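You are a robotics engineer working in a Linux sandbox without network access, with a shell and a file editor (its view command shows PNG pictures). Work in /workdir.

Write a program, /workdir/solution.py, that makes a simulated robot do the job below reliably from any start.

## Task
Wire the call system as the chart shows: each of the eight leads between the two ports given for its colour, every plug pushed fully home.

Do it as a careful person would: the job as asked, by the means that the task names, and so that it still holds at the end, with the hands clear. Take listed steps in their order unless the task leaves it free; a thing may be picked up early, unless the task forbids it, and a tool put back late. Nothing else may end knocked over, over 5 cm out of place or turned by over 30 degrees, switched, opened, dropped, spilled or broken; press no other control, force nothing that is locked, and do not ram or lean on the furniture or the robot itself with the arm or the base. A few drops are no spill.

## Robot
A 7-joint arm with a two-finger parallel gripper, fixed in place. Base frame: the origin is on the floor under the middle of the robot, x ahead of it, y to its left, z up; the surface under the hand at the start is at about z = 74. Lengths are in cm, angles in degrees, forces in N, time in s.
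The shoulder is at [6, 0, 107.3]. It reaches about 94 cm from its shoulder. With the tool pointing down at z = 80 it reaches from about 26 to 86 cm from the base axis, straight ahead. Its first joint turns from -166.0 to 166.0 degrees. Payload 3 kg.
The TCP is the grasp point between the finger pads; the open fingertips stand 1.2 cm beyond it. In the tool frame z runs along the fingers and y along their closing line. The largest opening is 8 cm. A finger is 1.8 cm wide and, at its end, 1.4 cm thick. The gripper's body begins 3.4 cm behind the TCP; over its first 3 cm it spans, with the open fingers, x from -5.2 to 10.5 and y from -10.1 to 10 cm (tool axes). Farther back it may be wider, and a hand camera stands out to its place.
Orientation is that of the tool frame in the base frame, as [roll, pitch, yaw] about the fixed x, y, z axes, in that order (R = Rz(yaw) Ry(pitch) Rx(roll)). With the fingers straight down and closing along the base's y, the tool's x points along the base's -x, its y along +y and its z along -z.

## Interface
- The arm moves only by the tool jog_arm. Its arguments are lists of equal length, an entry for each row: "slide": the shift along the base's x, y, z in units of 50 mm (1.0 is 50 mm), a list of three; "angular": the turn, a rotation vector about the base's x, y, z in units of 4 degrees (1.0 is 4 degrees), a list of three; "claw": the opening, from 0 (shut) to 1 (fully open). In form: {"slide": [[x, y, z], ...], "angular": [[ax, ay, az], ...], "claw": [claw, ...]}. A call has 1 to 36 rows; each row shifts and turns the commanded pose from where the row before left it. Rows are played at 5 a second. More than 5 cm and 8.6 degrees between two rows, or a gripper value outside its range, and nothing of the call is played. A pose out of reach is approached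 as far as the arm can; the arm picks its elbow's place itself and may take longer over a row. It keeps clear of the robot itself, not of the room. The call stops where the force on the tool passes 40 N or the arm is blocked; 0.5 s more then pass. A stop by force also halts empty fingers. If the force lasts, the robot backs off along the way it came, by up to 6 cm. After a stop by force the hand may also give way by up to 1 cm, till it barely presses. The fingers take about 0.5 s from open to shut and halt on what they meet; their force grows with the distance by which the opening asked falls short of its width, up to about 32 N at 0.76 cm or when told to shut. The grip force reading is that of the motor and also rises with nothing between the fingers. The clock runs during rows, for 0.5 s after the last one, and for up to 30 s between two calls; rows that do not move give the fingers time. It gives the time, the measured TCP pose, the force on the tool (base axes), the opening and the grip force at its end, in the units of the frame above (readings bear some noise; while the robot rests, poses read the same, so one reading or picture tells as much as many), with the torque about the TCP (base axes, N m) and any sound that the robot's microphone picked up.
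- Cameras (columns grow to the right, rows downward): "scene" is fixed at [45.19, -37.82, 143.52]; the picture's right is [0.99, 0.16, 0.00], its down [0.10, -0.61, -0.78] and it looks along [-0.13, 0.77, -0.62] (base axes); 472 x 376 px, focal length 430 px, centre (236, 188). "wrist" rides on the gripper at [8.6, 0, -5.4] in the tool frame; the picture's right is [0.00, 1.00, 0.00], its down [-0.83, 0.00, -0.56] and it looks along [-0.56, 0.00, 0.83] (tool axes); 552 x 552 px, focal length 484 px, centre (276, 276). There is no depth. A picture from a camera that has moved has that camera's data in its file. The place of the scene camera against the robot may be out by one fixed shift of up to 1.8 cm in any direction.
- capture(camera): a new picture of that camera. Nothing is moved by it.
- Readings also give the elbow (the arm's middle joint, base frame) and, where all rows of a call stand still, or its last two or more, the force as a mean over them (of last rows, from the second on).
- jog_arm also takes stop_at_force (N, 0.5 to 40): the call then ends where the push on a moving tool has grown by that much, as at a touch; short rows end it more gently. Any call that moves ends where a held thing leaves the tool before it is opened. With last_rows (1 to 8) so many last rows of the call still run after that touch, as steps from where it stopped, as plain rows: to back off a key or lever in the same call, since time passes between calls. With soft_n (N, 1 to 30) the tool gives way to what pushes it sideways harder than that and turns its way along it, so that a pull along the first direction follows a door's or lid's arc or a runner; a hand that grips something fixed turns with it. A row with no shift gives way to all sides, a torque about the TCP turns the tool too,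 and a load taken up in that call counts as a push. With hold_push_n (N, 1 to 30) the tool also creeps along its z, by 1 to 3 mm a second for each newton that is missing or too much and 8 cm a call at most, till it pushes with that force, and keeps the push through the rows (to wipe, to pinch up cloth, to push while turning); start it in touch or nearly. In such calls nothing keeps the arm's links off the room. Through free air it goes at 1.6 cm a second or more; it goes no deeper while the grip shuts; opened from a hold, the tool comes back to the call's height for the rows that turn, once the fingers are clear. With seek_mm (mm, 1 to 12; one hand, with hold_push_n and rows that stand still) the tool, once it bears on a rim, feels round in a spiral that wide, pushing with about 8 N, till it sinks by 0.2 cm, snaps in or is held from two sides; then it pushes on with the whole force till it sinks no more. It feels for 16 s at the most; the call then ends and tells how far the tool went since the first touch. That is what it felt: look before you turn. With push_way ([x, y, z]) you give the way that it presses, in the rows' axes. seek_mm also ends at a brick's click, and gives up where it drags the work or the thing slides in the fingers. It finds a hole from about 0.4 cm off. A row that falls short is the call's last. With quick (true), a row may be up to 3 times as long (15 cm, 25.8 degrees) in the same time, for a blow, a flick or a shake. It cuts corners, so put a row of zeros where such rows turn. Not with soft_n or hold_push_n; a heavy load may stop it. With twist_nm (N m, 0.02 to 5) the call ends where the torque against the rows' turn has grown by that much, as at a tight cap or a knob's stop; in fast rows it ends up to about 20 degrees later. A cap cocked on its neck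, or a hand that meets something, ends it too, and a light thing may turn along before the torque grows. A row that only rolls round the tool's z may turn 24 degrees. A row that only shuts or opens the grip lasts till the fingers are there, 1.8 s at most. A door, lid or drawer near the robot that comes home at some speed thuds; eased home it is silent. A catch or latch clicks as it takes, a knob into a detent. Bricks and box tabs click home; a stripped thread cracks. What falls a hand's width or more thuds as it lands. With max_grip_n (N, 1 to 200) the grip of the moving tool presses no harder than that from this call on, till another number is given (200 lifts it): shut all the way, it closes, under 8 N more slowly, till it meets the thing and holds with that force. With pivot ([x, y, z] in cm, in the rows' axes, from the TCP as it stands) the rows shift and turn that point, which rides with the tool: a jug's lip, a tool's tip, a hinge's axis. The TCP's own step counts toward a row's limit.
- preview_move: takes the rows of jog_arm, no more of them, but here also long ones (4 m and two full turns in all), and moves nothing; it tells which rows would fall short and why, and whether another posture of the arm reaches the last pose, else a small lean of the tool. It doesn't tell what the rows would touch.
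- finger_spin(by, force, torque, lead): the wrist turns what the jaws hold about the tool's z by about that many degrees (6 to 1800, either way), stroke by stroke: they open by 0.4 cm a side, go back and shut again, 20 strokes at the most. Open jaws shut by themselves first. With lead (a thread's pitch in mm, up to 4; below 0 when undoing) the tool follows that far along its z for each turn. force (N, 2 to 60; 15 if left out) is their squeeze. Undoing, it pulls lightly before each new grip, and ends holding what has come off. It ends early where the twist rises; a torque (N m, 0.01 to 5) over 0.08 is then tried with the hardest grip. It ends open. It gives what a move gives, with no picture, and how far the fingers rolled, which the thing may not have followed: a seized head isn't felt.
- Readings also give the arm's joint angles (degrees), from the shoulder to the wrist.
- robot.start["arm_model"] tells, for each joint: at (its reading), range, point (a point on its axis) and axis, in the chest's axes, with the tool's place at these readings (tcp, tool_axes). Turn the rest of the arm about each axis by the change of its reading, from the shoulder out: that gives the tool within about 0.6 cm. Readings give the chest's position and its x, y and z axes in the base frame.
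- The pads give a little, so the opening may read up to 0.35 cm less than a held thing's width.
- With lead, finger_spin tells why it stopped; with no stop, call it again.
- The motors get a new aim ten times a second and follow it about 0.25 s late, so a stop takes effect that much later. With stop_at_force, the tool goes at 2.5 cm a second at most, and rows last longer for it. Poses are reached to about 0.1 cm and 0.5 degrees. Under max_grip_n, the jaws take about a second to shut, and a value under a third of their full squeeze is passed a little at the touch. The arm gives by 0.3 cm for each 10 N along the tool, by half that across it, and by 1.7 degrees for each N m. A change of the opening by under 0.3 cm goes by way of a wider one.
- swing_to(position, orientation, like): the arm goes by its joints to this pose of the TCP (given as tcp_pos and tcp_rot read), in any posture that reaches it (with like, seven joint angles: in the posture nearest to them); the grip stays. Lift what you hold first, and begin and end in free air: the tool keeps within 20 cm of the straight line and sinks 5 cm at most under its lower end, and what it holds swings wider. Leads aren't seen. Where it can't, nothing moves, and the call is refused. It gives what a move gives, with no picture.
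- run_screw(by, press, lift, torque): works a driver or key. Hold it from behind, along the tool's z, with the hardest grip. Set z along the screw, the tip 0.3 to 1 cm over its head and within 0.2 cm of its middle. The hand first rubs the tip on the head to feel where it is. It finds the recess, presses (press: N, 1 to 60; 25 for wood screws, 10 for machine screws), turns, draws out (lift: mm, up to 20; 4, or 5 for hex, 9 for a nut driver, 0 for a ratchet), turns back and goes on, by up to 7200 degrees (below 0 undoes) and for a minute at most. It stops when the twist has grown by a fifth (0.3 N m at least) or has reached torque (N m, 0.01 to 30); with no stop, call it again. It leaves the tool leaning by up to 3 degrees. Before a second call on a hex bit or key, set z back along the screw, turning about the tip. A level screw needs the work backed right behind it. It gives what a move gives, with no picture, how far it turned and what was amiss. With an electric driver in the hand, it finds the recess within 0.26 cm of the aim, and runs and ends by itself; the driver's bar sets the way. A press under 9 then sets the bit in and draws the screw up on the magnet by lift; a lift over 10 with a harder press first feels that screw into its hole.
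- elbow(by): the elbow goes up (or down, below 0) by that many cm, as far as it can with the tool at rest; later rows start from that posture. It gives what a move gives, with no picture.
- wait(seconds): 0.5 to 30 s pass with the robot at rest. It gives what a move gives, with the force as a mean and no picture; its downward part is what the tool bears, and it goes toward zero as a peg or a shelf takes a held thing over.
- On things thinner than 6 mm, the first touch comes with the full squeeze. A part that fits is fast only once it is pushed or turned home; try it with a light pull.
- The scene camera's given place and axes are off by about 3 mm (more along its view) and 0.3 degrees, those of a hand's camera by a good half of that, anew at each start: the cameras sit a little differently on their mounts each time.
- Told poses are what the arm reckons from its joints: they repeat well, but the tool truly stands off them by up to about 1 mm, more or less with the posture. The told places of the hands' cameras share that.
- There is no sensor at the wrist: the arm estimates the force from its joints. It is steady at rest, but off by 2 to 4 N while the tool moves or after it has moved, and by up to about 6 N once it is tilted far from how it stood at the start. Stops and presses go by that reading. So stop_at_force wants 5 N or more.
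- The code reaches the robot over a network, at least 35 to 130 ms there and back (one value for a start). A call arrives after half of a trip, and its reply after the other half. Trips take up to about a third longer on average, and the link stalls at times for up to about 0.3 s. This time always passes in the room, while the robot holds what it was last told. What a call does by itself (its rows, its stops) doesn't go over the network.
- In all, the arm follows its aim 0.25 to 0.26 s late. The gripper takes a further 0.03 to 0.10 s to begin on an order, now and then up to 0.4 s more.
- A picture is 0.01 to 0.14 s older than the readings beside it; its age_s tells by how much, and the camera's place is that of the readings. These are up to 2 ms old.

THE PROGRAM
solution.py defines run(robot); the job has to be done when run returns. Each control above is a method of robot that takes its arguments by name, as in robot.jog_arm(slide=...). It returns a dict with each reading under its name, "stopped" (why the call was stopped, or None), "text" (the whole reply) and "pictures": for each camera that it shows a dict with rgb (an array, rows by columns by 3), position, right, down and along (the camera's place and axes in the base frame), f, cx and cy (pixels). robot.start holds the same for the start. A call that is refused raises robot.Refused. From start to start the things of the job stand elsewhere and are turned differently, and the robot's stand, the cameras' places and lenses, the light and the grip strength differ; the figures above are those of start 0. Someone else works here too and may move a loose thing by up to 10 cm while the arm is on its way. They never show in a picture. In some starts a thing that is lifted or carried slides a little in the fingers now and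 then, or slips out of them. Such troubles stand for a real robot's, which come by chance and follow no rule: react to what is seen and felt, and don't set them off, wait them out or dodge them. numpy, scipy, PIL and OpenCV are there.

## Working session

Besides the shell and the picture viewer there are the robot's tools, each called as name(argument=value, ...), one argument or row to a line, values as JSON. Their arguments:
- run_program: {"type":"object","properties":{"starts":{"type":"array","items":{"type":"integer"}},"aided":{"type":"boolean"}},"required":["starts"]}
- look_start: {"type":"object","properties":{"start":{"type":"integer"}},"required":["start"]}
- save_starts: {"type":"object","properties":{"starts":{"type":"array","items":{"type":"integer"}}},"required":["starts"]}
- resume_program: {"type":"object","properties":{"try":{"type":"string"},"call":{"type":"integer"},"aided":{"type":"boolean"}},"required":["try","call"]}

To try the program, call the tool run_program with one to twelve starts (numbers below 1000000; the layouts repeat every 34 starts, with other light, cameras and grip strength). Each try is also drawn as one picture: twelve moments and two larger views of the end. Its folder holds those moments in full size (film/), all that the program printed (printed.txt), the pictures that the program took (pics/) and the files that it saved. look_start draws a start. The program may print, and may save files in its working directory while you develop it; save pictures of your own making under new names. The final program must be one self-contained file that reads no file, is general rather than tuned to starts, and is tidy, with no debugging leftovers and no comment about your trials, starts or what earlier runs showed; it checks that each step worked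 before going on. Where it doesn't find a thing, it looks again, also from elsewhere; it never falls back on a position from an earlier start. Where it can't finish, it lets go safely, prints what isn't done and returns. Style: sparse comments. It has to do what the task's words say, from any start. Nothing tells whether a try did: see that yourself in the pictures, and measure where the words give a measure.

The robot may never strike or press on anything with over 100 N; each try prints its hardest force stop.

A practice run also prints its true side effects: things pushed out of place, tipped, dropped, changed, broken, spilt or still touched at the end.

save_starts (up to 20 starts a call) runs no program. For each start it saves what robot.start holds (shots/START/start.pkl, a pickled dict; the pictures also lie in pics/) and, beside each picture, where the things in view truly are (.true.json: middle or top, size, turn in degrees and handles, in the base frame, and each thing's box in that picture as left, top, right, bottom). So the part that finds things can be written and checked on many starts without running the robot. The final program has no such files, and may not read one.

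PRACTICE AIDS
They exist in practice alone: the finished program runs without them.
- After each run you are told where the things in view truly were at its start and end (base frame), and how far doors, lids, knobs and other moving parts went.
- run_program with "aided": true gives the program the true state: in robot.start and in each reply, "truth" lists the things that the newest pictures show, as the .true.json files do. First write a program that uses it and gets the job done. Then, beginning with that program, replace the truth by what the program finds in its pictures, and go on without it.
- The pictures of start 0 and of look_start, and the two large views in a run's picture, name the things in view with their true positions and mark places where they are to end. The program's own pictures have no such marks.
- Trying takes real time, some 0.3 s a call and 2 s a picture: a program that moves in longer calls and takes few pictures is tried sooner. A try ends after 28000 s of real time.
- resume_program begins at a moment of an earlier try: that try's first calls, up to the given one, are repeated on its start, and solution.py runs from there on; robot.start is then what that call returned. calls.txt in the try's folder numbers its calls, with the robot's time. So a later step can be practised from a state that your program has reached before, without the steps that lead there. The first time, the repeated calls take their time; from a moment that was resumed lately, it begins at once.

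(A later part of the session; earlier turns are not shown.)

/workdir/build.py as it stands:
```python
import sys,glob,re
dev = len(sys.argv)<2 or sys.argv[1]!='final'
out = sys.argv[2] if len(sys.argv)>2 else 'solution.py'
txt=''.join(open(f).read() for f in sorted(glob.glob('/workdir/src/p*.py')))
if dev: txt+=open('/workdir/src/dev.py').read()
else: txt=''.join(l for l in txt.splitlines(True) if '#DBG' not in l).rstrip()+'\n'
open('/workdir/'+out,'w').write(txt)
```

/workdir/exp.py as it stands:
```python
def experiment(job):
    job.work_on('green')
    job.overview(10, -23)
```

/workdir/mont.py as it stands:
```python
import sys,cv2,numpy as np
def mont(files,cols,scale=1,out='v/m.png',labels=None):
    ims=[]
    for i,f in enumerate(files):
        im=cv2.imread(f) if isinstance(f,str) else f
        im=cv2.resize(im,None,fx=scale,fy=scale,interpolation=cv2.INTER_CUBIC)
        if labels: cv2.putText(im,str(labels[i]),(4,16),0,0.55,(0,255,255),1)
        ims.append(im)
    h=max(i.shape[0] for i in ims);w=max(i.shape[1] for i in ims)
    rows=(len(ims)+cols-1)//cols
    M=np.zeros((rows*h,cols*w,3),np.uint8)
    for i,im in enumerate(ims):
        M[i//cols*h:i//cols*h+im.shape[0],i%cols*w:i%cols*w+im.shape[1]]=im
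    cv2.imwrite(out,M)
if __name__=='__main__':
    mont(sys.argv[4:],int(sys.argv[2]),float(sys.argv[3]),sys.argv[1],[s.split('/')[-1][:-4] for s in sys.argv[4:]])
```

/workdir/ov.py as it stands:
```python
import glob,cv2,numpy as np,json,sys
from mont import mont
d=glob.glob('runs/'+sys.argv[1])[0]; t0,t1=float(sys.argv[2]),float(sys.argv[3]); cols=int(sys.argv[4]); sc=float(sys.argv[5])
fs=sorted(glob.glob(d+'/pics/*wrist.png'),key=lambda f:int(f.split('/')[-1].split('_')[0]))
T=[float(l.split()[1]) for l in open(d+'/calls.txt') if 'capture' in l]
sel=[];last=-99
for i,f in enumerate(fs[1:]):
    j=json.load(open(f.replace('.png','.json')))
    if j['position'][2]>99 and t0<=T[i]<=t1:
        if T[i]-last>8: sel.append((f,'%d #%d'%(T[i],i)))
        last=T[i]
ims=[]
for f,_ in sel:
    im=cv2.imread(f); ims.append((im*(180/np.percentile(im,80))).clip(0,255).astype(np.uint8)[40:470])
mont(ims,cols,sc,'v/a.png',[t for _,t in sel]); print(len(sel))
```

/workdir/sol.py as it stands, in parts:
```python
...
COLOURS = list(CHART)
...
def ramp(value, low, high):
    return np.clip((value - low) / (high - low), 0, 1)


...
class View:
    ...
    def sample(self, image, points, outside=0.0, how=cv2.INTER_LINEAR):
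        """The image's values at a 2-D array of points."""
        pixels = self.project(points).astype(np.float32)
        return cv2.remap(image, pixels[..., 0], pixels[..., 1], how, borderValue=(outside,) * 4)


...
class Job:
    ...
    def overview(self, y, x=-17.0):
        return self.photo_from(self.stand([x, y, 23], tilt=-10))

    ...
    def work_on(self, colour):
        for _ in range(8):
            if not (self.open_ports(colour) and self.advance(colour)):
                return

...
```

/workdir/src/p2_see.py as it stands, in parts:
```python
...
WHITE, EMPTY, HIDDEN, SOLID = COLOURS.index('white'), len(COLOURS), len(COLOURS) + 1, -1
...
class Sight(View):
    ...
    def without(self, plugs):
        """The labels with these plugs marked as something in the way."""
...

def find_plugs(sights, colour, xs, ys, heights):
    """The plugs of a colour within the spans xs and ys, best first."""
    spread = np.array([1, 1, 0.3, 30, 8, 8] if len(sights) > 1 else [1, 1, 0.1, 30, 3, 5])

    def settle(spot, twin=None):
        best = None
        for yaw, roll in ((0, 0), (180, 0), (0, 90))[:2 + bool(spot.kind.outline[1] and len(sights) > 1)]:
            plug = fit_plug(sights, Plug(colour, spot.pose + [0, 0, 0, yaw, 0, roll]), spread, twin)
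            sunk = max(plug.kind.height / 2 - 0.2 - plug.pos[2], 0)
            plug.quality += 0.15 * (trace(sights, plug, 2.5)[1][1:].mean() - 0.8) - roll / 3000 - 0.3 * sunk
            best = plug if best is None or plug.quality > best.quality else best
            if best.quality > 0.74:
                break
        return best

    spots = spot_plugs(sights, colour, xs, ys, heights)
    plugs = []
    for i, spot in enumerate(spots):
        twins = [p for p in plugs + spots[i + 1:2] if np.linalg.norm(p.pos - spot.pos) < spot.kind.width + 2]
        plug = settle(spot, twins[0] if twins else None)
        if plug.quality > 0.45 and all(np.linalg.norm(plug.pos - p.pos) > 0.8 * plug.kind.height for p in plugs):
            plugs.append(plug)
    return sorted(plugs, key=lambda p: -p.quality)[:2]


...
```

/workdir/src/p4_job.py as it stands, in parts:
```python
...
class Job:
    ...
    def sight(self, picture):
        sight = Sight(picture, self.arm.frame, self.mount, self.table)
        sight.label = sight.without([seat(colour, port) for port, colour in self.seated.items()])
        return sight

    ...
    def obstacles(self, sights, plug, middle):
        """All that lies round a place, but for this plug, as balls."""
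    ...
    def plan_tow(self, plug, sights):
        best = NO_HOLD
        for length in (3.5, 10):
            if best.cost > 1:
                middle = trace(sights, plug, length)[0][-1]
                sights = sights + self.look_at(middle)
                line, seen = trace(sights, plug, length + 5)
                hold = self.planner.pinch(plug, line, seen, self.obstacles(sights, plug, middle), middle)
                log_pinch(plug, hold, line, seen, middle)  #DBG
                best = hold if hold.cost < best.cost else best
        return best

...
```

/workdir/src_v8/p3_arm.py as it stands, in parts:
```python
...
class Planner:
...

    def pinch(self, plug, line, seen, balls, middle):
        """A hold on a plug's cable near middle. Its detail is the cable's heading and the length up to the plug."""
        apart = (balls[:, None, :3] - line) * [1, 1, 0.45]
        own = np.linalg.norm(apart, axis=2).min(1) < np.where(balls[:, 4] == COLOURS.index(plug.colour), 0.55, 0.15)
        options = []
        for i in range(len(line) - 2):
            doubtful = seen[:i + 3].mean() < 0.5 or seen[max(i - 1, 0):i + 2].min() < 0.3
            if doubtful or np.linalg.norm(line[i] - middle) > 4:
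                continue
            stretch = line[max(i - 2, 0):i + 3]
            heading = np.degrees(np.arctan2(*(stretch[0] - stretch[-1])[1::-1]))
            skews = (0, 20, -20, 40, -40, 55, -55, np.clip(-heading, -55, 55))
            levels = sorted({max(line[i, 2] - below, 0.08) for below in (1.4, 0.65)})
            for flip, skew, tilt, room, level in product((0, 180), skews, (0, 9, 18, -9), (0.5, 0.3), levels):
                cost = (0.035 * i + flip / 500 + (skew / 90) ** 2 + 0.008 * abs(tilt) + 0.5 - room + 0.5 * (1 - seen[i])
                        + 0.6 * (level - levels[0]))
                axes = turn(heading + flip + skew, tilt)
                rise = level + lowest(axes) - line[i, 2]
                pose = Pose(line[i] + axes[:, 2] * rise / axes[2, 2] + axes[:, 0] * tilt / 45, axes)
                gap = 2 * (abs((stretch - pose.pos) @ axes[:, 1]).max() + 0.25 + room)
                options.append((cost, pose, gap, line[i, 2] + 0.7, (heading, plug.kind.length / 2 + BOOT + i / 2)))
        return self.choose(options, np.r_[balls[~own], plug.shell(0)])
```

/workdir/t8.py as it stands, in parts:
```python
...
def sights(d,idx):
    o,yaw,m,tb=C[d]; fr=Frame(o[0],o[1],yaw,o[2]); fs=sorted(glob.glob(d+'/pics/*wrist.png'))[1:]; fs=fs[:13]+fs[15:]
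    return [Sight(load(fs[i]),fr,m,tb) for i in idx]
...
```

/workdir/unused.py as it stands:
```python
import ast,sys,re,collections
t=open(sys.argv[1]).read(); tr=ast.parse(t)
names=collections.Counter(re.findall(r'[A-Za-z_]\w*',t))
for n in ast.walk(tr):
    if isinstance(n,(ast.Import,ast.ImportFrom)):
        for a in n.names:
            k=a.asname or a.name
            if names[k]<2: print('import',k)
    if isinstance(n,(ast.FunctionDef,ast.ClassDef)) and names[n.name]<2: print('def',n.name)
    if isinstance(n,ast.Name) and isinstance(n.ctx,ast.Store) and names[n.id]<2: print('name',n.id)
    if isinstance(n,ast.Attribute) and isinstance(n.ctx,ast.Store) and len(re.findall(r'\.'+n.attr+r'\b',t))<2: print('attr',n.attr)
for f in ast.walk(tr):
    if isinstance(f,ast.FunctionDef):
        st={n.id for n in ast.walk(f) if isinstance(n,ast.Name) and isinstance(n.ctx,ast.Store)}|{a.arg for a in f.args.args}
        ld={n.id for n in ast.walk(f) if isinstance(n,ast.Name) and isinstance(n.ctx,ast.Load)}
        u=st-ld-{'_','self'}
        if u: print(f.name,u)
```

```bash
cd /workdir && sed -n 196,228p src/p2_see.py && python3 - <<'E'
s=open('src/p2_see.py').read()
s=s.replace('''def find_plugs(sights, colour, xs, ys, heights):''','''def doubled(sight, plug, line):
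    """For each point of a plug's cable, how surely another strand of it lies across or along it there."""
    disc = np.array([(x, y, 0) for x, y in product(np.arange(-1.3, 1.35, 0.1), repeat=2) if np.hypot(x, y) < 1.3])
    labels = sight.sample(sight.without([plug]), line[:, None] + disc, HIDDEN, cv2.INTER_NEAREST)
    return ramp(0.01 * (labels == COLOURS.index(plug.colour)).sum(1), 1.15, 1.45)


def find_plugs(sights, colour, xs, ys, heights):''')
open('src/p2_see.py','w').write(s)
s=open('src/p3_arm.py').read()
s=s.replace("def pinch(self, plug, line, seen, balls, middle):","def pinch(self, plug, line, seen, double, balls, middle):")
s=s.replace("                        + 0.6 * (level - levels[0]))","                        + 0.6 * (level - levels[0]) + 1.6 * double[i])")
open('src/p3_arm.py','w').write(s)
s=open('src/p4_job.py').read()
s=s.replace('''                hold = self.planner.pinch(plug, line, seen, self.obstacles(sights, plug, middle), middle)
''','''                balls = self.obstacles(sights, plug, middle)
                hold = self.planner.pinch(plug, line, seen, doubled(sights[-1], plug, line), balls, middle)
''')
open('src/p4_job.py','w').write(s)
E
python3 mkexp.py 042_start109 738
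```

```text
def trace(sights, plug, length):
    """Follows the cable from a plug's boot. Gives points half a cm apart, and how well each is seen (-1 to 1)."""
    images = []
    for sight in sights:
        own = sight.label == COLOURS.index(plug.colour)
        depth, gap = (cv2.distanceTransform(m.astype(np.uint8), cv2.DIST_L2, 5) for m in (own, sight.label == EMPTY))
        images.append(np.dstack([depth + own - gap, sight.label != HIDDEN]).astype(np.float32))
    bends = np.array(list(product(np.arange(-32, 33, 8), np.arange(-16, 17, 8))), float)
    paths = np.r_[plug.at(-plug.kind.length / 2 - BOOT), 1][None, None]
    headings, scores = np.array([[plug.yaw + 180, -plug.pitch]]), np.zeros(1)
    for _ in range(int(2 * length)):
        headings = headings[:, None] + bends
        yaw, pitch = np.radians(np.moveaxis(headings, -1, 0))
        ahead = np.stack([np.cos(yaw) * np.cos(pitch), np.sin(yaw) * np.cos(pitch), np.sin(pitch)], -1)
        points = paths[:, -1:, :3] + 0.5 * ahead
        headings[points[..., 2] < 0.2, 1] = 0
        points[..., 2] = np.maximum(points[..., 2], 0.2)
        values = [(np.clip(found[..., 0] * s.depth(points) / s.f / 0.2, -1, 1), found[..., 1])
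                  for s, image in zip(sights, images) for found in [s.sample(image, points)]]
        total, views = np.sum(values, 0)
        seen = total / np.maximum(views, min(2, len(sights)))
        scores = (scores[:, None] + seen - (bends ** 2).sum(1) / 40 ** 2 - 0.02 * points[..., 2]).ravel()
        order = np.argsort(-scores)[:1500]
        states = np.c_[points.reshape(-1, 3)[order] / 0.12, headings.reshape(-1, 2)[order] / 12].round()
        keep = order[np.sort(np.unique(states, axis=0, return_index=True)[1])[:150]]
        paths = np.concatenate([paths[keep // len(bends)], np.dstack([points, seen]).reshape(-1, 1, 4)[keep]], 1)
        headings, scores = headings.reshape(-1, 2)[keep], scores[keep]
    return paths[0, :, :3], paths[0, :, 3]


def find_plugs(sights, colour, xs, ys, heights):
['342', '736.0', 's', 'elbow'] 10
```

resume_program(
  try="042_start109",
  call=342,
)

```text
start 109: the program ran to its end; ended at 1011 s after 135 calls; force stops 0; side effects: none; picture: runs/044_start109/film.png
truly, at the start (base frame, cm): white lead middle [3.5, 46.9, 74.3]; white plug middle [6.7, 58.8, 74.6], turned -24.0 degrees; white plug middle [10.2, 56.4, 74.6], turned -25.0 degrees; pink lead middle [11.0, 52.1, 74.3]; pink plug middle [20.3, 59.8, 74.6], turned -59.0 degrees; pink plug middle [22.7, 56.1, 74.6], turned -59.0 degrees; purple lead middle [19.8, 43.5, 74.3]; purple plug middle [26.6, 53.4, 74.6], turned -45.0 degrees; purple plug middle [29.7, 50.2, 74.6], turned -45.0 degrees; green lead middle [31.0, 31.8, 74.4]; green plug middle [30.9, 43.8, 74.6], turned -13.0 degrees; green plug middle [34.2, 43.6, 74.6], turned -3.0 degrees; red lead middle [32.6, 30.1, 74.4]; red plug middle [40.2, 39.9, 74.6], turned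 -52.0 degrees; red plug middle [42.6, 36.0, 74.6], turned -42.0 degrees; blue lead middle [36.4, 21.5, 74.3]
truly, at the end (base frame, cm): white lead middle [3.5, 46.9, 74.3]; white plug middle [6.7, 58.8, 74.6], turned -24.0 degrees; white plug middle [10.2, 56.4, 74.6], turned -25.0 degrees; pink lead middle [11.0, 52.1, 74.3]; pink plug middle [20.4, 59.8, 74.6], turned -59.0 degrees; pink plug middle [22.7, 56.1, 74.6], turned -59.0 degrees; purple lead middle [20.9, 53.9, 75.8]; purple plug middle [18.8, 69.8, 77.5], turned -45.0 degrees; purple plug middle [36.8, 51.8, 77.5], turned -46.0 degrees; green lead middle [29.3, 47.3, 76.4]; green plug middle [28.0, 60.9, 77.5], turned 135.0 degrees; green plug middle [43.1, 45.9, 77.5], turned 135.0 degrees; red lead middle [50.6, 23.8, 76.1]; red plug middle [49.0, 39.6, 77.5], turned -44.0 degrees; red plug middle [66.2, 22.4, 77.5], turned -45.0 degrees; blue lead middle [42.5, 29.9, 75.8]
```

```bash
cd /workdir && python3 sl.py '044_start109'; python3 mkexp.py 042_start126 778
```

```text
== runs/044_start109/log.txt ['1000', '#40']
   0 #-1  
   739 #0 green 1 #3(-15.4 3.9 0.6 y15 p0 r1) g9.86 #6(-15.7 5.4 0.6 y26 p1 r-1) g10.95 #9p0.93@-24 2 b9.1 #12p1.02@-24 1 b9.6 #15p0.70@-27 -1 b12.6 TAKE0.35 spot -14 -1
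   806 #17 green 1 #20(-14.1 2.9 0.6 y5 p1 r3) g4.16 #23(-15.7 4.9 0.6 y33 p3 r1) g2.69 #26p0.72@-23 2 b8.6 #29p0.60@-24 -0 b10.1 TAKE0.35 LIFTED [-24.17 14.21 14.24] spot -13 11
  ok: green green
['354', '777.0', 's', 'elbow'] 10
```

resume_program(
  try="042_start126",
  call=354,
)

```text
start 126: the program ran to its end; ended at 825 s after 41 calls; force stops 0; side effects: none; picture: runs/045_start126/film.png
truly, at the start (base frame, cm): white lead middle [42.0, 42.3, 74.3]; white plug middle [52.9, 48.0, 74.6], turned -69.0 degrees; white plug middle [53.6, 43.9, 74.6], turned -73.0 degrees; pink lead middle [39.0, 36.7, 74.3]; pink plug middle [50.5, 38.4, 74.6], turned -94.0 degrees; pink plug middle [51.5, 34.7, 74.6], turned -90.0 degrees; purple lead middle [39.6, 27.0, 74.3]; purple plug middle [51.5, 28.5, 74.6], turned -93.0 degrees; purple plug middle [51.3, 24.1, 74.6], turned -93.0 degrees; green lead middle [37.3, 12.3, 74.4]; green plug middle [47.7, 18.5, 74.6], turned -73.0 degrees; green plug middle [49.6, 14.4, 74.6], turned -72.0 degrees; red lead middle [37.0, 10.4, 74.4]; red plug middle [49.0, 9.0, 74.6], turned -111.0 degrees; red plug middle [47.6, 4.8, 74.6], turned -104.0 degrees; blue lead middle [32.6, -4.6, 74.3]
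truly, at the end (base frame, cm): white lead middle [42.8, 40.4, 74.3]; white plug middle [52.8, 47.9, 74.6], turned -69.0 degrees; white plug middle [53.9, 43.2, 74.6], turned -54.0 degrees; pink lead middle [46.3, 44.3, 75.6]; pink plug middle [57.9, 50.5, 77.5], turned -90.0 degrees; pink plug middle [57.9, 37.5, 77.5], turned -90.0 degrees; purple lead middle [39.6, 27.0, 74.3]; purple plug middle [51.5, 28.5, 74.6], turned -93.0 degrees; purple plug middle [51.3, 24.1, 74.6], turned -93.0 degrees; green lead middle [28.1, 14.8, 74.3]; green plug middle [39.9, 12.8, 74.6], turned 79.0 degrees; green plug middle [39.5, 11.4, 74.6], turned 73.0 degrees; red lead middle [47.5, -8.8, 76.2]; red plug middle [57.6, 3.3, 77.5], turned -86.0 degrees; red plug middle [57.7, -21.0, 77.5], turned -91.0 degrees; blue lead middle [46.2, 1.5, 75.7]
```

```bash
cd /workdir && python3 sl.py '045_start126'
```

```text
== runs/045_start126/log.txt ['822', '#18']
   0 #-1  
   780 #0 green 1 #3(-19.4 2.3 0.6 y-11 p1 r-4) g11.43 #6(-19.8 1.0 0.6 y-17 p1 r-1) g8.59 #9p1.48@-29 3 b10.1 #12p1.00@-32 6 b13.1 #15p2.01@-26 3 b7.1 #18p0.96@-32 6 b13.1
```

```bash
cd /workdir && cat > exp.py <<'E'
def experiment(job):
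    for _ in range(3):
        job.work_on('green')
    job.overview(10, -23)
E
python3 mkexp.py 042_start126 778
```

```text
['354', '777.0', 's', 'elbow'] 10
```

resume_program(
  try="042_start126",
  call=354,
)

```text
start 126: the program ran to its end; ended at 1103 s after 180 calls; force stops 0; side effects: none; picture: runs/046_start126/film.png
truly, at the start (base frame, cm): white lead middle [42.0, 42.3, 74.3]; white plug middle [52.9, 48.0, 74.6], turned -69.0 degrees; white plug middle [53.6, 43.9, 74.6], turned -73.0 degrees; pink lead middle [39.0, 36.7, 74.3]; pink plug middle [50.5, 38.4, 74.6], turned -94.0 degrees; pink plug middle [51.5, 34.7, 74.6], turned -90.0 degrees; purple lead middle [39.6, 27.0, 74.3]; purple plug middle [51.5, 28.5, 74.6], turned -93.0 degrees; purple plug middle [51.3, 24.1, 74.6], turned -93.0 degrees; green lead middle [37.3, 12.3, 74.4]; green plug middle [47.7, 18.5, 74.6], turned -73.0 degrees; green plug middle [49.6, 14.4, 74.6], turned -72.0 degrees; red lead middle [37.0, 10.4, 74.4]; red plug middle [49.0, 9.0, 74.6], turned -111.0 degrees; red plug middle [47.6, 4.8, 74.6], turned -104.0 degrees; blue lead middle [32.6, -4.6, 74.3]
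truly, at the end (base frame, cm): white lead middle [42.8, 40.4, 74.3]; white plug middle [52.8, 47.9, 74.6], turned -69.0 degrees; white plug middle [53.9, 43.2, 74.6], turned -54.0 degrees; pink lead middle [46.3, 44.3, 75.6]; pink plug middle [57.9, 50.5, 77.5], turned -90.0 degrees; pink plug middle [57.9, 37.5, 77.5], turned -90.0 degrees; purple lead middle [39.6, 27.0, 74.3]; purple plug middle [51.5, 28.5, 74.6], turned -93.0 degrees; purple plug middle [51.3, 24.1, 74.6], turned -93.0 degrees; green lead middle [47.3, 22.0, 76.2]; green plug middle [57.9, 12.0, 77.5], turned 90.0 degrees; green plug middle [57.9, 33.3, 77.5], turned 88.0 degrees; red lead middle [47.5, -8.8, 76.2]; red plug middle [57.6, 3.3, 77.5], turned -86.0 degrees; red plug middle [57.7, -21.0, 77.5], turned -91.0 degrees; blue lead middle [46.2, 1.5, 75.7]
```

```bash
cd /workdir && python3 sl.py '046_start126'; python3 ov.py 046_start126 0 1700 5 0.65
```

```text
== runs/046_start126/log.txt ['1092', '#62']
   0 #-1  
   780 #0 green 1 #3(-19.4 2.3 0.6 y-11 p1 r1) g12.53 #6(-19.8 1.0 0.6 y-17 p1 r-1) g9.08 #9p1.44@-29 3 b10.1 #12p0.97@-32 6 b13.1 #15p1.98@-23 2 b3.1 #18p0.96@-32 6 b13.1
   825 #19 green 1 #22(-19.4 2.4 0.5 y-11 p1 r-5) g7.81 #25(-19.8 1.0 0.6 y-17 p1 r-1) g9.20 #28p1.57@-29 3 b10.1 #31p1.00@-32 6 b13.1 #34p2.01@-26 3 b7.1 #37p0.97@-32 6 b13.1 TAKE0.37 spot -12 7
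   901 #39 green 1 #42(-13.0 3.1 0.6 y-20 p-3 r-3) g7.57 #45(-12.8 5.3 0.6 y19 p5 r2) g6.45 #48p0.38@-20 3 b7.6 TAKE0.33 LIFTED [-23.86 10.06 13.93] spot -16 -1
  ok: green green
5
```

View /workdir/v/a.png

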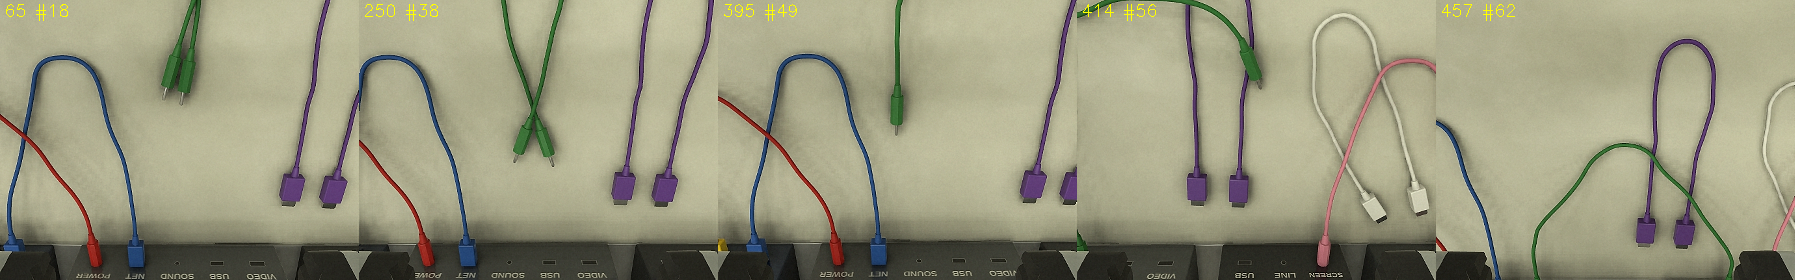

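```bash
cd /workdir && python3 build.py final fin.py && python3 unused.py fin.py; awk 'length>120{print FILENAME": "FNR}' fin.py; python3 build.py dev; wc -l fin.py
```

```text
def run
fin.py: 965
1389 fin.py
```

run_program(
  starts=[160,143,158,169,144,139,141,146,159,167,157,168],
)

```text
start 160: the program ran to its end; ended at 1824 s after 924 calls; force stops 1, the hardest at 40 N; side effects: none; picture: runs/047_start160/film.png
truly, at the start (base frame, cm): white lead middle [42.0, 42.3, 74.3]; white plug middle [52.9, 48.0, 74.6], turned -69.0 degrees; white plug middle [53.6, 43.9, 74.6], turned -73.0 degrees; pink lead middle [39.0, 36.7, 74.3]; pink plug middle [50.5, 38.4, 74.6], turned -94.0 degrees; pink plug middle [51.5, 34.7, 74.6], turned -90.0 degrees; purple lead middle [39.6, 27.0, 74.3]; purple plug middle [51.5, 28.5, 74.6], turned -93.0 degrees; purple plug middle [51.3, 24.1, 74.6], turned -93.0 degrees; green lead middle [37.3, 12.3, 74.4]; green plug middle [47.7, 18.5, 74.6], turned -73.0 degrees; green plug middle [49.6, 14.4, 74.6], turned -72.0 degrees; red lead middle [37.0, 10.4, 74.4]; red plug middle [49.0, 9.0, 74.6], turned -111.0 degrees; red plug middle [47.6, 4.8, 74.6], turned -104.0 degrees; blue lead middle [32.6, -4.6, 74.3]
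truly, at the end (base frame, cm): white lead middle [46.4, 23.9, 75.5]; white plug middle [57.6, 29.1, 77.5], turned -90.0 degrees; white plug middle [57.6, 16.3, 77.5], turned -90.0 degrees; pink lead middle [46.7, 41.5, 75.9]; pink plug middle [57.9, 50.5, 77.5], turned -90.0 degrees; pink plug middle [57.9, 37.5, 77.5], turned -90.0 degrees; purple lead middle [47.9, 33.2, 76.4]; purple plug middle [57.6, 46.0, 77.5], turned -89.0 degrees; purple plug middle [57.6, 20.6, 77.6], turned -89.0 degrees; green lead middle [47.7, 22.2, 76.4]; green plug middle [57.9, 33.3, 77.5], turned 90.0 degrees; green plug middle [57.9, 12.0, 77.5], turned -91.0 degrees; red lead middle [47.6, -8.7, 76.3]; red plug middle [57.7, 3.4, 77.5], turned -90.0 degrees; red plug middle [57.7, -21.0, 77.5], turned -90.0 degrees; blue lead middle [46.2, 1.5, 75.8]
All eight leads are plugged in.

start 143: the program ran to its end; ended at 1180 s after 583 calls; force stops 0; side effects: none; picture: runs/047_start143/film.png
truly, at the start (base frame, cm): white lead middle [3.5, 46.9, 74.3]; white plug middle [6.7, 58.8, 74.6], turned -24.0 degrees; white plug middle [10.2, 56.4, 74.6], turned -25.0 degrees; pink lead middle [11.0, 52.1, 74.3]; pink plug middle [20.3, 59.8, 74.6], turned -59.0 degrees; pink plug middle [22.7, 56.1, 74.6], turned -59.0 degrees; purple lead middle [19.8, 43.5, 74.3]; purple plug middle [26.6, 53.4, 74.6], turned -45.0 degrees; purple plug middle [29.7, 50.2, 74.6], turned -45.0 degrees; green lead middle [31.0, 31.8, 74.4]; green plug middle [30.9, 43.8, 74.6], turned -13.0 degrees; green plug middle [34.2, 43.6, 74.6], turned -3.0 degrees; red lead middle [32.6, 30.1, 74.4]; red plug middle [40.2, 39.9, 74.6], turned -52.0 degrees; red plug middle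 [42.6, 36.0, 74.6], turned -42.0 degrees; blue lead middle [36.4, 21.5, 74.3]
truly, at the end (base frame, cm): white lead middle [34.6, 49.4, 76.1]; white plug middle [39.9, 48.7, 77.5], turned 135.0 degrees; white plug middle [30.8, 57.8, 77.5], turned 135.0 degrees; pink lead middle [12.4, 60.1, 75.7]; pink plug middle [15.8, 73.1, 77.5], turned -45.0 degrees; pink plug middle [25.0, 63.9, 77.5], turned -45.0 degrees; purple lead middle [20.9, 54.0, 75.8]; purple plug middle [18.8, 69.8, 77.5], turned -45.0 degrees; purple plug middle [36.8, 51.8, 77.5], turned -46.0 degrees; green lead middle [28.0, 45.7, 75.8]; green plug middle [28.0, 60.9, 77.5], turned -45.0 degrees; green plug middle [43.1, 45.9, 77.5], turned -45.0 degrees; red lead middle [51.0, 23.6, 75.9]; red plug middle [48.9, 39.7, 77.5], turned -46.0 degrees; red plug middle [66.2, 22.4, 77.5], turned -45.0 degrees; blue lead middle [42.7, 29.8, 75.6]
All eight leads are plugged in.

start 158: the program ran to its end; ended at 922 s after 455 calls; force stops 0; side effects: none; picture: runs/047_start158/film.png
truly, at the start (base frame, cm): white lead middle [40.5, 37.8, 74.3]; white plug middle [50.7, 44.0, 74.6], turned -69.0 degrees; white plug middle [52.3, 39.9, 74.6], turned -69.0 degrees; pink lead middle [40.5, 26.4, 74.3]; pink plug middle [52.7, 27.7, 74.6], turned -94.0 degrees; pink plug middle [52.4, 23.3, 74.6], turned -94.0 degrees; purple lead middle [38.4, 17.4, 74.3]; purple plug middle [50.1, 19.9, 74.6], turned -89.0 degrees; purple plug middle [50.2, 15.5, 74.6], turned -89.0 degrees; green lead middle [35.7, 1.8, 74.3]; green plug middle [45.3, 9.6, 74.6], turned -61.0 degrees; green plug middle [47.4, 5.7, 74.6], turned -61.0 degrees; red lead middle [40.3, -7.7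, 74.3]; red plug middle [50.1, -0.7, 74.6], turned -66.0 degrees; red plug middle [51.9, -4.7, 74.6], turned -66.0 degrees; blue lead middle [35.0, -19.0, 74.4]
truly, at the end (base frame, cm): white lead middle [46.2, 12.6, 75.9]; white plug middle [57.6, 19.1, 77.6], turned -90.0 degrees; white plug middle [57.6, 6.3, 77.5], turned -90.0 degrees; pink lead middle [46.3, 34.0, 75.6]; pink plug middle [57.9, 40.5, 77.5], turned -90.0 degrees; pink plug middle [57.9, 27.5, 77.5], turned -90.0 degrees; purple lead middle [47.9, 23.1, 75.8]; purple plug middle [57.6, 36.0, 77.5], turned -89.0 degrees; purple plug middle [57.6, 10.6, 77.5], turned -90.0 degrees; green lead middle [47.2, 12.6, 75.8]; green plug middle [57.9, 23.3, 77.5], turned -90.0 degrees; green plug middle [57.9, 2.0, 77.5], turned -90.0 degrees; red lead middle [47.7, -18.9, 76.0]; red plug middle [57.7, -6.6, 77.5], turned -90.0 degrees; red plug middle [57.7, -31.0, 77.5], turned -91.0 degrees; blue lead middle [49.2, -14.2, 75.7]
All eight leads are plugged in.

start 169: the program ran to its end; ended at 1773 s after 1045 calls; force stops 1, the hardest at 40 N; side effects: none; picture: runs/047_start169/film.png
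truly, at the start (base frame, cm): white lead middle [3.2, 54.0, 74.3]; white plug middle [6.5, 65.7, 74.6], turned -24.0 degrees; white plug middle [10.1, 63.6, 74.6], turned -23.0 degrees; pink lead middle [13.1, 60.9, 74.4]; pink plug middle [19.6, 71.1, 74.6], turned -44.0 degrees; pink plug middle [22.9, 68.3, 74.6], turned -43.0 degrees; purple lead middle [19.1, 53.5, 74.3]; purple plug middle [28.6, 60.9, 74.6], turned -63.0 degrees; purple plug middle [30.6, 57.0, 74.6], turned -63.0 degrees; green lead middle [26.6, 46.4, 74.3]; green plug middle [35.2, 55.2, 74.6], turned -55.0 degrees; green plug middle [37.7, 51.6, 74.6], turned -55.0 degrees; red lead middle [35.0, 34.1, 74.3]; red plug middle [40.8, 44.6, 74.6], turned -39.0 degrees; red plug middle [44.2, 41.9, 74.6], turned -39.0 degrees; blue lead middle [47.2, 25.3, 74.3]
truly, at the end (base frame, cm): white lead middle [25.2, 56.9, 76.2]; white plug middle [30.8, 64.9, 77.5], turned -45.0 degrees; white plug middle [39.8, 55.9, 77.5], turned -47.0 degrees; pink lead middle [15.4, 67.0, 76.5]; pink plug middle [15.8, 80.2, 77.5], turned 135.0 degrees; pink plug middle [25.0, 71.0, 77.5], turned 135.0 degrees; purple lead middle [22.7, 61.3, 76.0]; purple plug middle [18.9, 76.8, 77.5], turned -44.0 degrees; purple plug middle [36.8, 58.9, 77.5], turned -46.0 degrees; green lead middle [26.9, 54.5, 75.6]; green plug middle [28.0, 68.0, 77.5], turned -45.0 degrees; green plug middle [43.1, 53.0, 77.5], turned -45.0 degrees; red lead middle [50.5, 31.0, 75.9]; red plug middle [49.0, 46.7, 77.5], turned -44.0 degrees; red plug middle [66.2, 29.5, 77.5], turned -46.0 degrees; blue lead middle [50.3, 36.3, 77.2]
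All eight leads are plugged in.

start 144: the program ran to its end; ended at 843 s after 425 calls; force stops 0; side effects: none; picture: runs/047_start144/film.png
truly, at the start (base frame, cm): white lead middle [1.3, 54.1, 74.2]; white plug middle [7.4, 64.4, 74.6], turned -41.0 degrees; white plug middle [10.7, 61.6, 74.6], turned -41.0 degrees; pink lead middle [14.3, 60.2, 74.3]; pink plug middle [21.4, 70.3, 74.6], turned -49.0 degrees; pink plug middle [24.3, 67.0, 74.6], turned -49.0 degrees; purple lead middle [17.9, 47.4, 74.3]; purple plug middle [25.0, 57.0, 74.6], turned -47.0 degrees; purple plug middle [28.0, 53.8, 74.6], turned -47.0 degrees; green lead middle [29.3, 35.9, 74.4]; green plug middle [31.7, 47.8, 74.6], turned -20.0 degrees; green plug middle [35.8, 46.4, 74.6], turned -20.0 degrees; red lead middle [39.6, 34.7, 74.5]; red plug middle [47.6, 43.7, 74.6], turned -58.0 degrees; red plug middle [49.9, 39.9, 74.6], turned -58.0 degrees; blue lead middle [32.3, 28.6, 74.3]
truly, at the end (base frame, cm): white lead middle [27.2, 52.3, 75.8]; white plug middle [30.8, 64.9, 77.5], turned -45.0 degrees; white plug middle [39.8, 55.8, 77.5], turned -46.0 degrees; pink lead middle [14.5, 66.3, 75.7]; pink plug middle [15.8, 80.2, 77.5], turned -44.0 degrees; pink plug middle [25.0, 71.0, 77.5], turned -45.0 degrees; purple lead middle [20.2, 61.9, 75.9]; purple plug middle [18.8, 76.8, 77.5], turned -45.0 degrees; purple plug middle [36.8, 58.9, 77.5], turned -45.0 degrees; green lead middle [31.6, 51.4, 76.2]; green plug middle [28.0, 68.0, 77.5], turned -44.0 degrees; green plug middle [43.1, 52.9, 77.5], turned -45.0 degrees; red lead middle [49.6, 32.6, 76.7]; red plug middle [49.0, 46.7, 77.5], turned -45.0 degrees; red plug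 middle [66.2, 29.5, 77.5], turned -45.0 degrees; blue lead middle [42.3, 40.2, 76.2]
All eight leads are plugged in.

start 139: the program ran to its end; ended at 974 s after 453 calls; force stops 0; side effects: none; picture: runs/047_start139/film.png
truly, at the start (base frame, cm): white lead middle [0.9, 54.4, 74.3]; white plug middle [5.8, 65.4, 74.6], turned -35.0 degrees; white plug middle [9.4, 62.9, 74.6], turned -35.0 degrees; pink lead middle [7.1, 49.2, 74.3]; pink plug middle [13.2, 59.9, 74.6], turned -40.0 degrees; pink plug middle [16.5, 57.0, 74.6], turned -40.0 degrees; purple lead middle [17.3, 49.5, 74.3]; purple plug middle [25.2, 58.5, 74.6], turned -52.0 degrees; purple plug middle [27.9, 55.1, 74.6], turned -52.0 degrees; green lead middle [17.4, 38.3, 74.3]; green plug middle [27.4, 47.7, 74.6], turned -55.0 degrees; green plug middle [26.5, 42.9, 74.6], turned -38.0 degrees; red lead middle [22.7, 34.2, 74.4]; red plug middle [31.6, 39.8, 74.6], turned -79.0 degrees; red plug middle [35.4, 37.3, 74.6], turned -69.0 degrees; blue lead middle [40.6, 22.4, 74.3]
truly, at the end (base frame, cm): white lead middle [23.7, 49.1, 75.5]; white plug middle [27.2, 61.3, 77.4], turned -45.0 degrees; pink lead middle [8.9, 63.6, 75.7]; pink plug middle [12.3, 76.6, 77.5], turned -45.0 degrees; pink plug middle [21.5, 67.4, 77.5], turned -45.0 degrees; purple lead middle [18.9, 56.9, 76.0]; purple plug middle [15.3, 73.3, 77.5], turned -44.0 degrees; purple plug middle [33.3, 55.3, 77.5], turned -45.0 degrees; green lead middle [23.3, 51.4, 75.5]; green plug middle [24.5, 64.5, 77.5], turned -45.0 degrees; red lead middle [46.7, 27.8, 75.7]; blue lead middle [43.5, 31.7, 75.8]; orange lead middle [52.1, 20.9, 75.8]; yellow lead middle [54.0, 19.5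, 75.9]
All eight leads are plugged in.

start 141: the program ran to its end; ended at 1028 s after 514 calls; force stops 0; side effects: none; picture: runs/047_start141/film.png
truly, at the start (base frame, cm): white lead middle [6.9, 57.4, 74.3]; white plug middle [12.5, 68.0, 74.6], turned -38.0 degrees; white plug middle [16.0, 65.3, 74.6], turned -38.0 degrees; pink lead middle [10.3, 51.5, 74.6]; pink plug middle [21.2, 56.7, 74.6], turned 117.0 degrees; pink plug middle [22.0, 52.8, 74.6], turned 93.0 degrees; purple lead middle [21.2, 45.4, 74.3]; purple plug middle [32.3, 49.3, 74.6], turned -79.0 degrees; purple plug middle [33.3, 45.0, 74.6], turned -81.0 degrees; green lead middle [31.0, 25.7, 74.3]; green plug middle [34.0, 37.7, 74.6], turned -25.0 degrees; green plug middle [37.8, 35.8, 74.6], turned -26.0 degrees; red lead middle [34.7, 23.4, 74.4]; red plug middle [41.4, 33.3, 74.6], turned -40.0 degrees; red plug middle [44.4, 30.7, 74.6], turned -45.0 degrees; blue lead middle [47.5, 19.7, 74.3]
truly, at the end (base frame, cm): white lead middle [30.8, 41.6, 75.9]; white plug middle [34.3, 54.3, 77.6], turned -45.0 degrees; white plug middle [43.4, 45.2, 77.5], turned -45.0 degrees; pink lead middle [17.6, 55.5, 76.1]; pink plug middle [19.4, 69.6, 77.5], turned -45.0 degrees; pink plug middle [28.6, 60.4, 77.5], turned -45.0 degrees; purple lead middle [23.4, 52.1, 76.4]; purple plug middle [22.3, 66.2, 77.5], turned -45.0 degrees; purple plug middle [40.3, 48.3, 77.5], turned -45.0 degrees; green lead middle [32.7, 43.5, 76.1]; green plug middle [31.5, 57.4, 77.5], turned 135.0 degrees; green plug middle [46.6, 42.4, 77.5], turned 135.0 degrees; red lead middle [54.6, 20.0, 76.0]; red plug middle [52.5, 36.1, 77.5], turned -45.0 degrees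; red plug middle [69.8, 18.9, 77.5], turned -45.0 degrees; blue lead middle [46.0, 26.4, 75.8]
All eight leads are plugged in.

start 146: the program ran to its end; ended at 928 s after 469 calls; force stops 0; side effects: none; picture: runs/047_start146/film.png
truly, at the start (base frame, cm): white lead middle [-6.4, 51.9, 74.2]; white plug middle [2.2, 60.2, 74.6], turned -56.0 degrees; white plug middle [4.7, 56.6, 74.6], turned -56.0 degrees; pink lead middle [3.2, 51.6, 74.3]; pink plug middle [12.3, 60.1, 74.6], turned -62.0 degrees; pink plug middle [14.4, 56.2, 74.6], turned -62.0 degrees; purple lead middle [15.9, 38.3, 74.3]; purple plug middle [19.1, 49.9, 74.6], turned -26.0 degrees; purple plug middle [23.1, 47.9, 74.6], turned -27.0 degrees; green lead middle [25.2, 39.9, 74.3]; green plug middle [32.6, 49.9, 74.6], turned -48.0 degrees; green plug middle [35.4, 46.5, 74.6], turned -48.0 degrees; red lead middle [24.9, 31.1, 74.3]; red plug middle [33.9, 39.0, 74.6], turned -60.0 degrees; red plug middle [36.2, 35.2, 74.6], turned -60.0 degrees; blue lead middle [39.1, 21.3, 74.4]
truly, at the end (base frame, cm): white lead middle [23.9, 48.6, 75.8]; white plug middle [27.2, 61.4, 77.5], turned -45.0 degrees; white plug middle [36.3, 52.3, 77.5], turned -46.0 degrees; pink lead middle [9.3, 63.3, 75.7]; pink plug middle [12.3, 76.6, 77.5], turned -45.0 degrees; pink plug middle [21.5, 67.5, 77.5], turned -45.0 degrees; purple lead middle [17.5, 57.4, 75.9]; purple plug middle [15.3, 73.3, 77.5], turned -45.0 degrees; purple plug middle [33.3, 55.3, 77.5], turned -45.0 degrees; green lead middle [24.4, 49.4, 75.8]; green plug middle [24.5, 64.5, 77.5], turned -45.0 degrees; green plug middle [39.5, 49.4, 77.5], turned -45.0 degrees; red lead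 middle [47.0, 27.4, 76.1]; red plug middle [45.5, 43.2, 77.5], turned -45.0 degrees; red plug middle [62.7, 25.9, 77.5], turned -45.0 degrees; blue lead middle [39.3, 33.3, 75.7]
All eight leads are plugged in.

start 159: the program ran to its end; ended at 923 s after 455 calls; force stops 0; side effects: none; picture: runs/047_start159/film.png
truly, at the start (base frame, cm): white lead middle [37.4, 54.5, 74.3]; white plug middle [49.3, 55.8, 74.6], turned -94.0 degrees; white plug middle [49.0, 51.4, 74.6], turned -94.0 degrees; pink lead middle [47.0, 48.3, 74.3]; pink plug middle [59.4, 48.4, 74.6], turned -105.0 degrees; pink plug middle [58.3, 44.2, 74.6], turned -105.0 degrees; purple lead middle [41.7, 30.7, 74.3]; purple plug middle [53.5, 33.0, 74.6], turned -89.0 degrees; purple plug middle [53.5, 28.6, 74.6], turned -89.0 degrees; green lead middle [44.9, 18.0, 74.3]; green plug middle [54.8, 24.0, 74.6], turned -58.0 degrees; green plug middle [57.2, 20.3, 74.6], turned -58.0 degrees; red lead middle [38.6, 11.3, 74.3]; red plug middle [49.6, 16.1, 74.6], turned -77.0 degrees; red plug middle [50.6, 11.8, 74.6], turned -77.0 degrees; blue lead middle [47.1, 4.3, 74.3]
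truly, at the end (base frame, cm): white lead middle [51.1, 28.0, 76.0]; white plug middle [62.6, 34.1, 77.6], turned -90.0 degrees; white plug middle [62.5, 21.4, 77.6], turned -92.0 degrees; pink lead middle [51.3, 48.2, 75.7]; pink plug middle [62.9, 55.5, 77.5], turned -90.0 degrees; pink plug middle [62.9, 42.5, 77.5], turned -90.0 degrees; purple lead middle [53.0, 37.7, 76.0]; purple plug middle [62.6, 51.0, 77.5], turned -90.0 degrees; purple plug middle [62.6, 25.6, 77.5], turned -90.0 degrees; green lead middle [52.2, 28.6, 75.7]; green plug middle [62.9, 38.3, 77.5], turned -90.0 degrees; green plug middle [62.9, 17.0, 77.5], turned -90.0 degrees; red lead middle [52.9, -2.3, 76.3]; red plug middle [62.7, 8.4, 77.5], turned -90.0 degrees; red plug middle [62.7, -16.0, 77.5], turned -91.0 degrees; blue lead middle [51.7, 4.5, 75.9]
All eight leads are plugged in.

start 167: the program ran to its end; ended at 1160 s after 570 calls; force stops 1, the hardest at 40 N; side effects: none; picture: runs/047_start167/film.png
truly, at the start (base frame, cm): white lead middle [37.5, 56.7, 74.3]; white plug middle [48.9, 53.0, 74.6], turned -119.0 degrees; white plug middle [46.7, 49.1, 74.6], turned -119.0 degrees; pink lead middle [41.6, 47.7, 74.3]; pink plug middle [53.3, 44.0, 74.6], turned -118.0 degrees; pink plug middle [51.2, 40.1, 74.6], turned -118.0 degrees; purple lead middle [37.6, 26.9, 74.5]; purple plug middle [48.0, 32.7, 74.6], turned -75.0 degrees; purple plug middle [49.6, 28.4, 74.6], turned -70.0 degrees; green lead middle [44.4, 25.7, 74.3]; green plug middle [56.5, 23.8, 74.6], turned -109.0 degrees; green plug middle [55.2, 19.6, 74.6], turned -108.0 degrees; red lead middle [47.2, 10.0, 74.3]; red plug middle [58.9, 12.8, 74.6], turned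 -87.0 degrees; red plug middle [59.1, 8.4, 74.6], turned -87.0 degrees; blue lead middle [45.7, 0.8, 74.3]
truly, at the end (base frame, cm): white lead middle [51.3, 28.2, 75.9]; white plug middle [62.6, 34.1, 77.5], turned -90.0 degrees; pink lead middle [51.5, 47.1, 75.7]; pink plug middle [62.8, 55.5, 77.5], turned -89.0 degrees; pink plug middle [62.9, 42.5, 77.5], turned -90.0 degrees; purple lead middle [52.9, 38.0, 75.8]; purple plug middle [62.6, 50.9, 77.5], turned -88.0 degrees; purple plug middle [62.6, 25.7, 77.5], turned -92.0 degrees; green lead middle [52.1, 27.7, 75.8]; green plug middle [62.9, 38.3, 77.5], turned -90.0 degrees; red lead middle [52.5, -3.2, 75.9]; blue lead middle [51.6, 5.7, 75.4]; orange lead middle [51.2, -14.3, 75.8]; yellow lead middle [52.0, -14.4, 75.7]
All eight leads are plugged in.

start 157: the program ran to its end; ended at 1070 s after 588 calls; force stops 0; side effects: none; picture: runs/047_start157/film.png
truly, at the start (base frame, cm): white lead middle [41.1, 49.0, 74.3]; white plug middle [53.3, 50.9, 74.6], turned -86.0 degrees; white plug middle [52.5, 46.1, 74.6], turned -97.0 degrees; pink lead middle [52.1, 51.4, 74.3]; pink plug middle [64.8, 49.7, 74.6], turned -110.0 degrees; pink plug middle [62.2, 45.8, 74.6], turned -98.0 degrees; purple lead middle [44.1, 30.4, 74.4]; purple plug middle [56.2, 30.4, 74.6], turned -101.0 degrees; purple plug middle [55.3, 26.4, 74.6], turned -102.0 degrees; green lead middle [50.6, 27.0, 74.3]; green plug middle [62.9, 25.0, 74.6], turned -110.0 degrees; green plug middle [61.0, 21.0, 74.6], turned -105.0 degrees; red lead middle [46.4, 13.3, 74.3]; red plug middle [58.4, 12.6, 74.6], turned -104.0 degrees; red plug middle [57.3, 8.3, 74.6], turned -104.0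 degrees; blue lead middle [48.7, -3.4, 74.3]
truly, at the end (base frame, cm): white lead middle [56.3, 28.2, 75.7]; white plug middle [67.6, 34.1, 77.5], turned -90.0 degrees; white plug middle [67.6, 21.3, 77.5], turned -90.0 degrees; pink lead middle [56.3, 49.2, 75.7]; pink plug middle [67.9, 55.5, 77.5], turned -91.0 degrees; pink plug middle [67.9, 42.5, 77.5], turned -90.0 degrees; purple lead middle [58.4, 36.5, 76.3]; purple plug middle [67.6, 51.0, 77.5], turned -89.0 degrees; purple plug middle [67.6, 25.6, 77.5], turned -89.0 degrees; green lead middle [57.9, 29.7, 75.9]; green plug middle [67.9, 38.3, 77.5], turned -90.0 degrees; green plug middle [67.9, 17.0, 77.5], turned -91.0 degrees; red lead middle [57.9, -2.2, 76.4]; red plug middle [67.7, 8.4, 77.5], turned -90.0 degrees; red plug middle [67.7, -16.0, 77.5], turned -91.0 degrees; blue lead middle [56.7, 4.2, 75.9]
All eight leads are plugged in.

start 168: the program ran to its end; ended at 1076 s after 587 calls; force stops 0; side effects: none; picture: runs/047_start168/film.png
truly, at the start (base frame, cm): white lead middle [1.3, 58.0, 74.3]; white plug middle [9.8, 66.4, 74.6], turned -56.0 degrees; white plug middle [12.3, 62.8, 74.6], turned -56.0 degrees; pink lead middle [18.6, 52.2, 74.3]; pink plug middle [22.4, 64.2, 74.6], turned -31.0 degrees; pink plug middle [26.2, 61.4, 74.6], turned -27.0 degrees; purple lead middle [18.0, 42.9, 74.4]; purple plug middle [26.9, 50.3, 74.6], turned -61.0 degrees; purple plug middle [29.1, 47.9, 74.6], turned -61.0 degrees; green lead middle [32.2, 40.6, 74.3]; green plug middle [38.7, 51.0, 74.6], turned -42.0 degrees; green plug middle [41.9, 48.0, 74.6], turned -42.0 degrees; red lead middle [34.4, 32.7, 74.3]; red plug middle [41.7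, 42.3, 74.6], turned -48.0 degrees; red plug middle [44.6, 39.1, 74.6], turned -48.0 degrees; blue lead middle [47.3, 24.5, 74.3]
truly, at the end (base frame, cm): white lead middle [30.4, 49.3, 75.7]; white plug middle [34.2, 61.4, 77.4], turned -49.0 degrees; pink lead middle [17.9, 62.7, 75.7]; pink plug middle [19.4, 76.6, 77.5], turned -44.0 degrees; pink plug middle [28.6, 67.5, 77.5], turned -45.0 degrees; purple lead middle [23.7, 58.6, 75.9]; purple plug middle [22.4, 73.3, 77.5], turned -45.0 degrees; purple plug middle [40.3, 55.3, 77.5], turned -45.0 degrees; green lead middle [31.3, 49.5, 75.7]; green plug middle [31.5, 64.5, 77.5], turned -45.0 degrees; red lead middle [53.1, 29.0, 76.3]; blue lead middle [47.3, 32.9, 75.8]; orange lead middle [60.6, 18.9, 75.8]; yellow lead middle [61.1, 19.5, 75.6]
All eight leads are plugged in.
```

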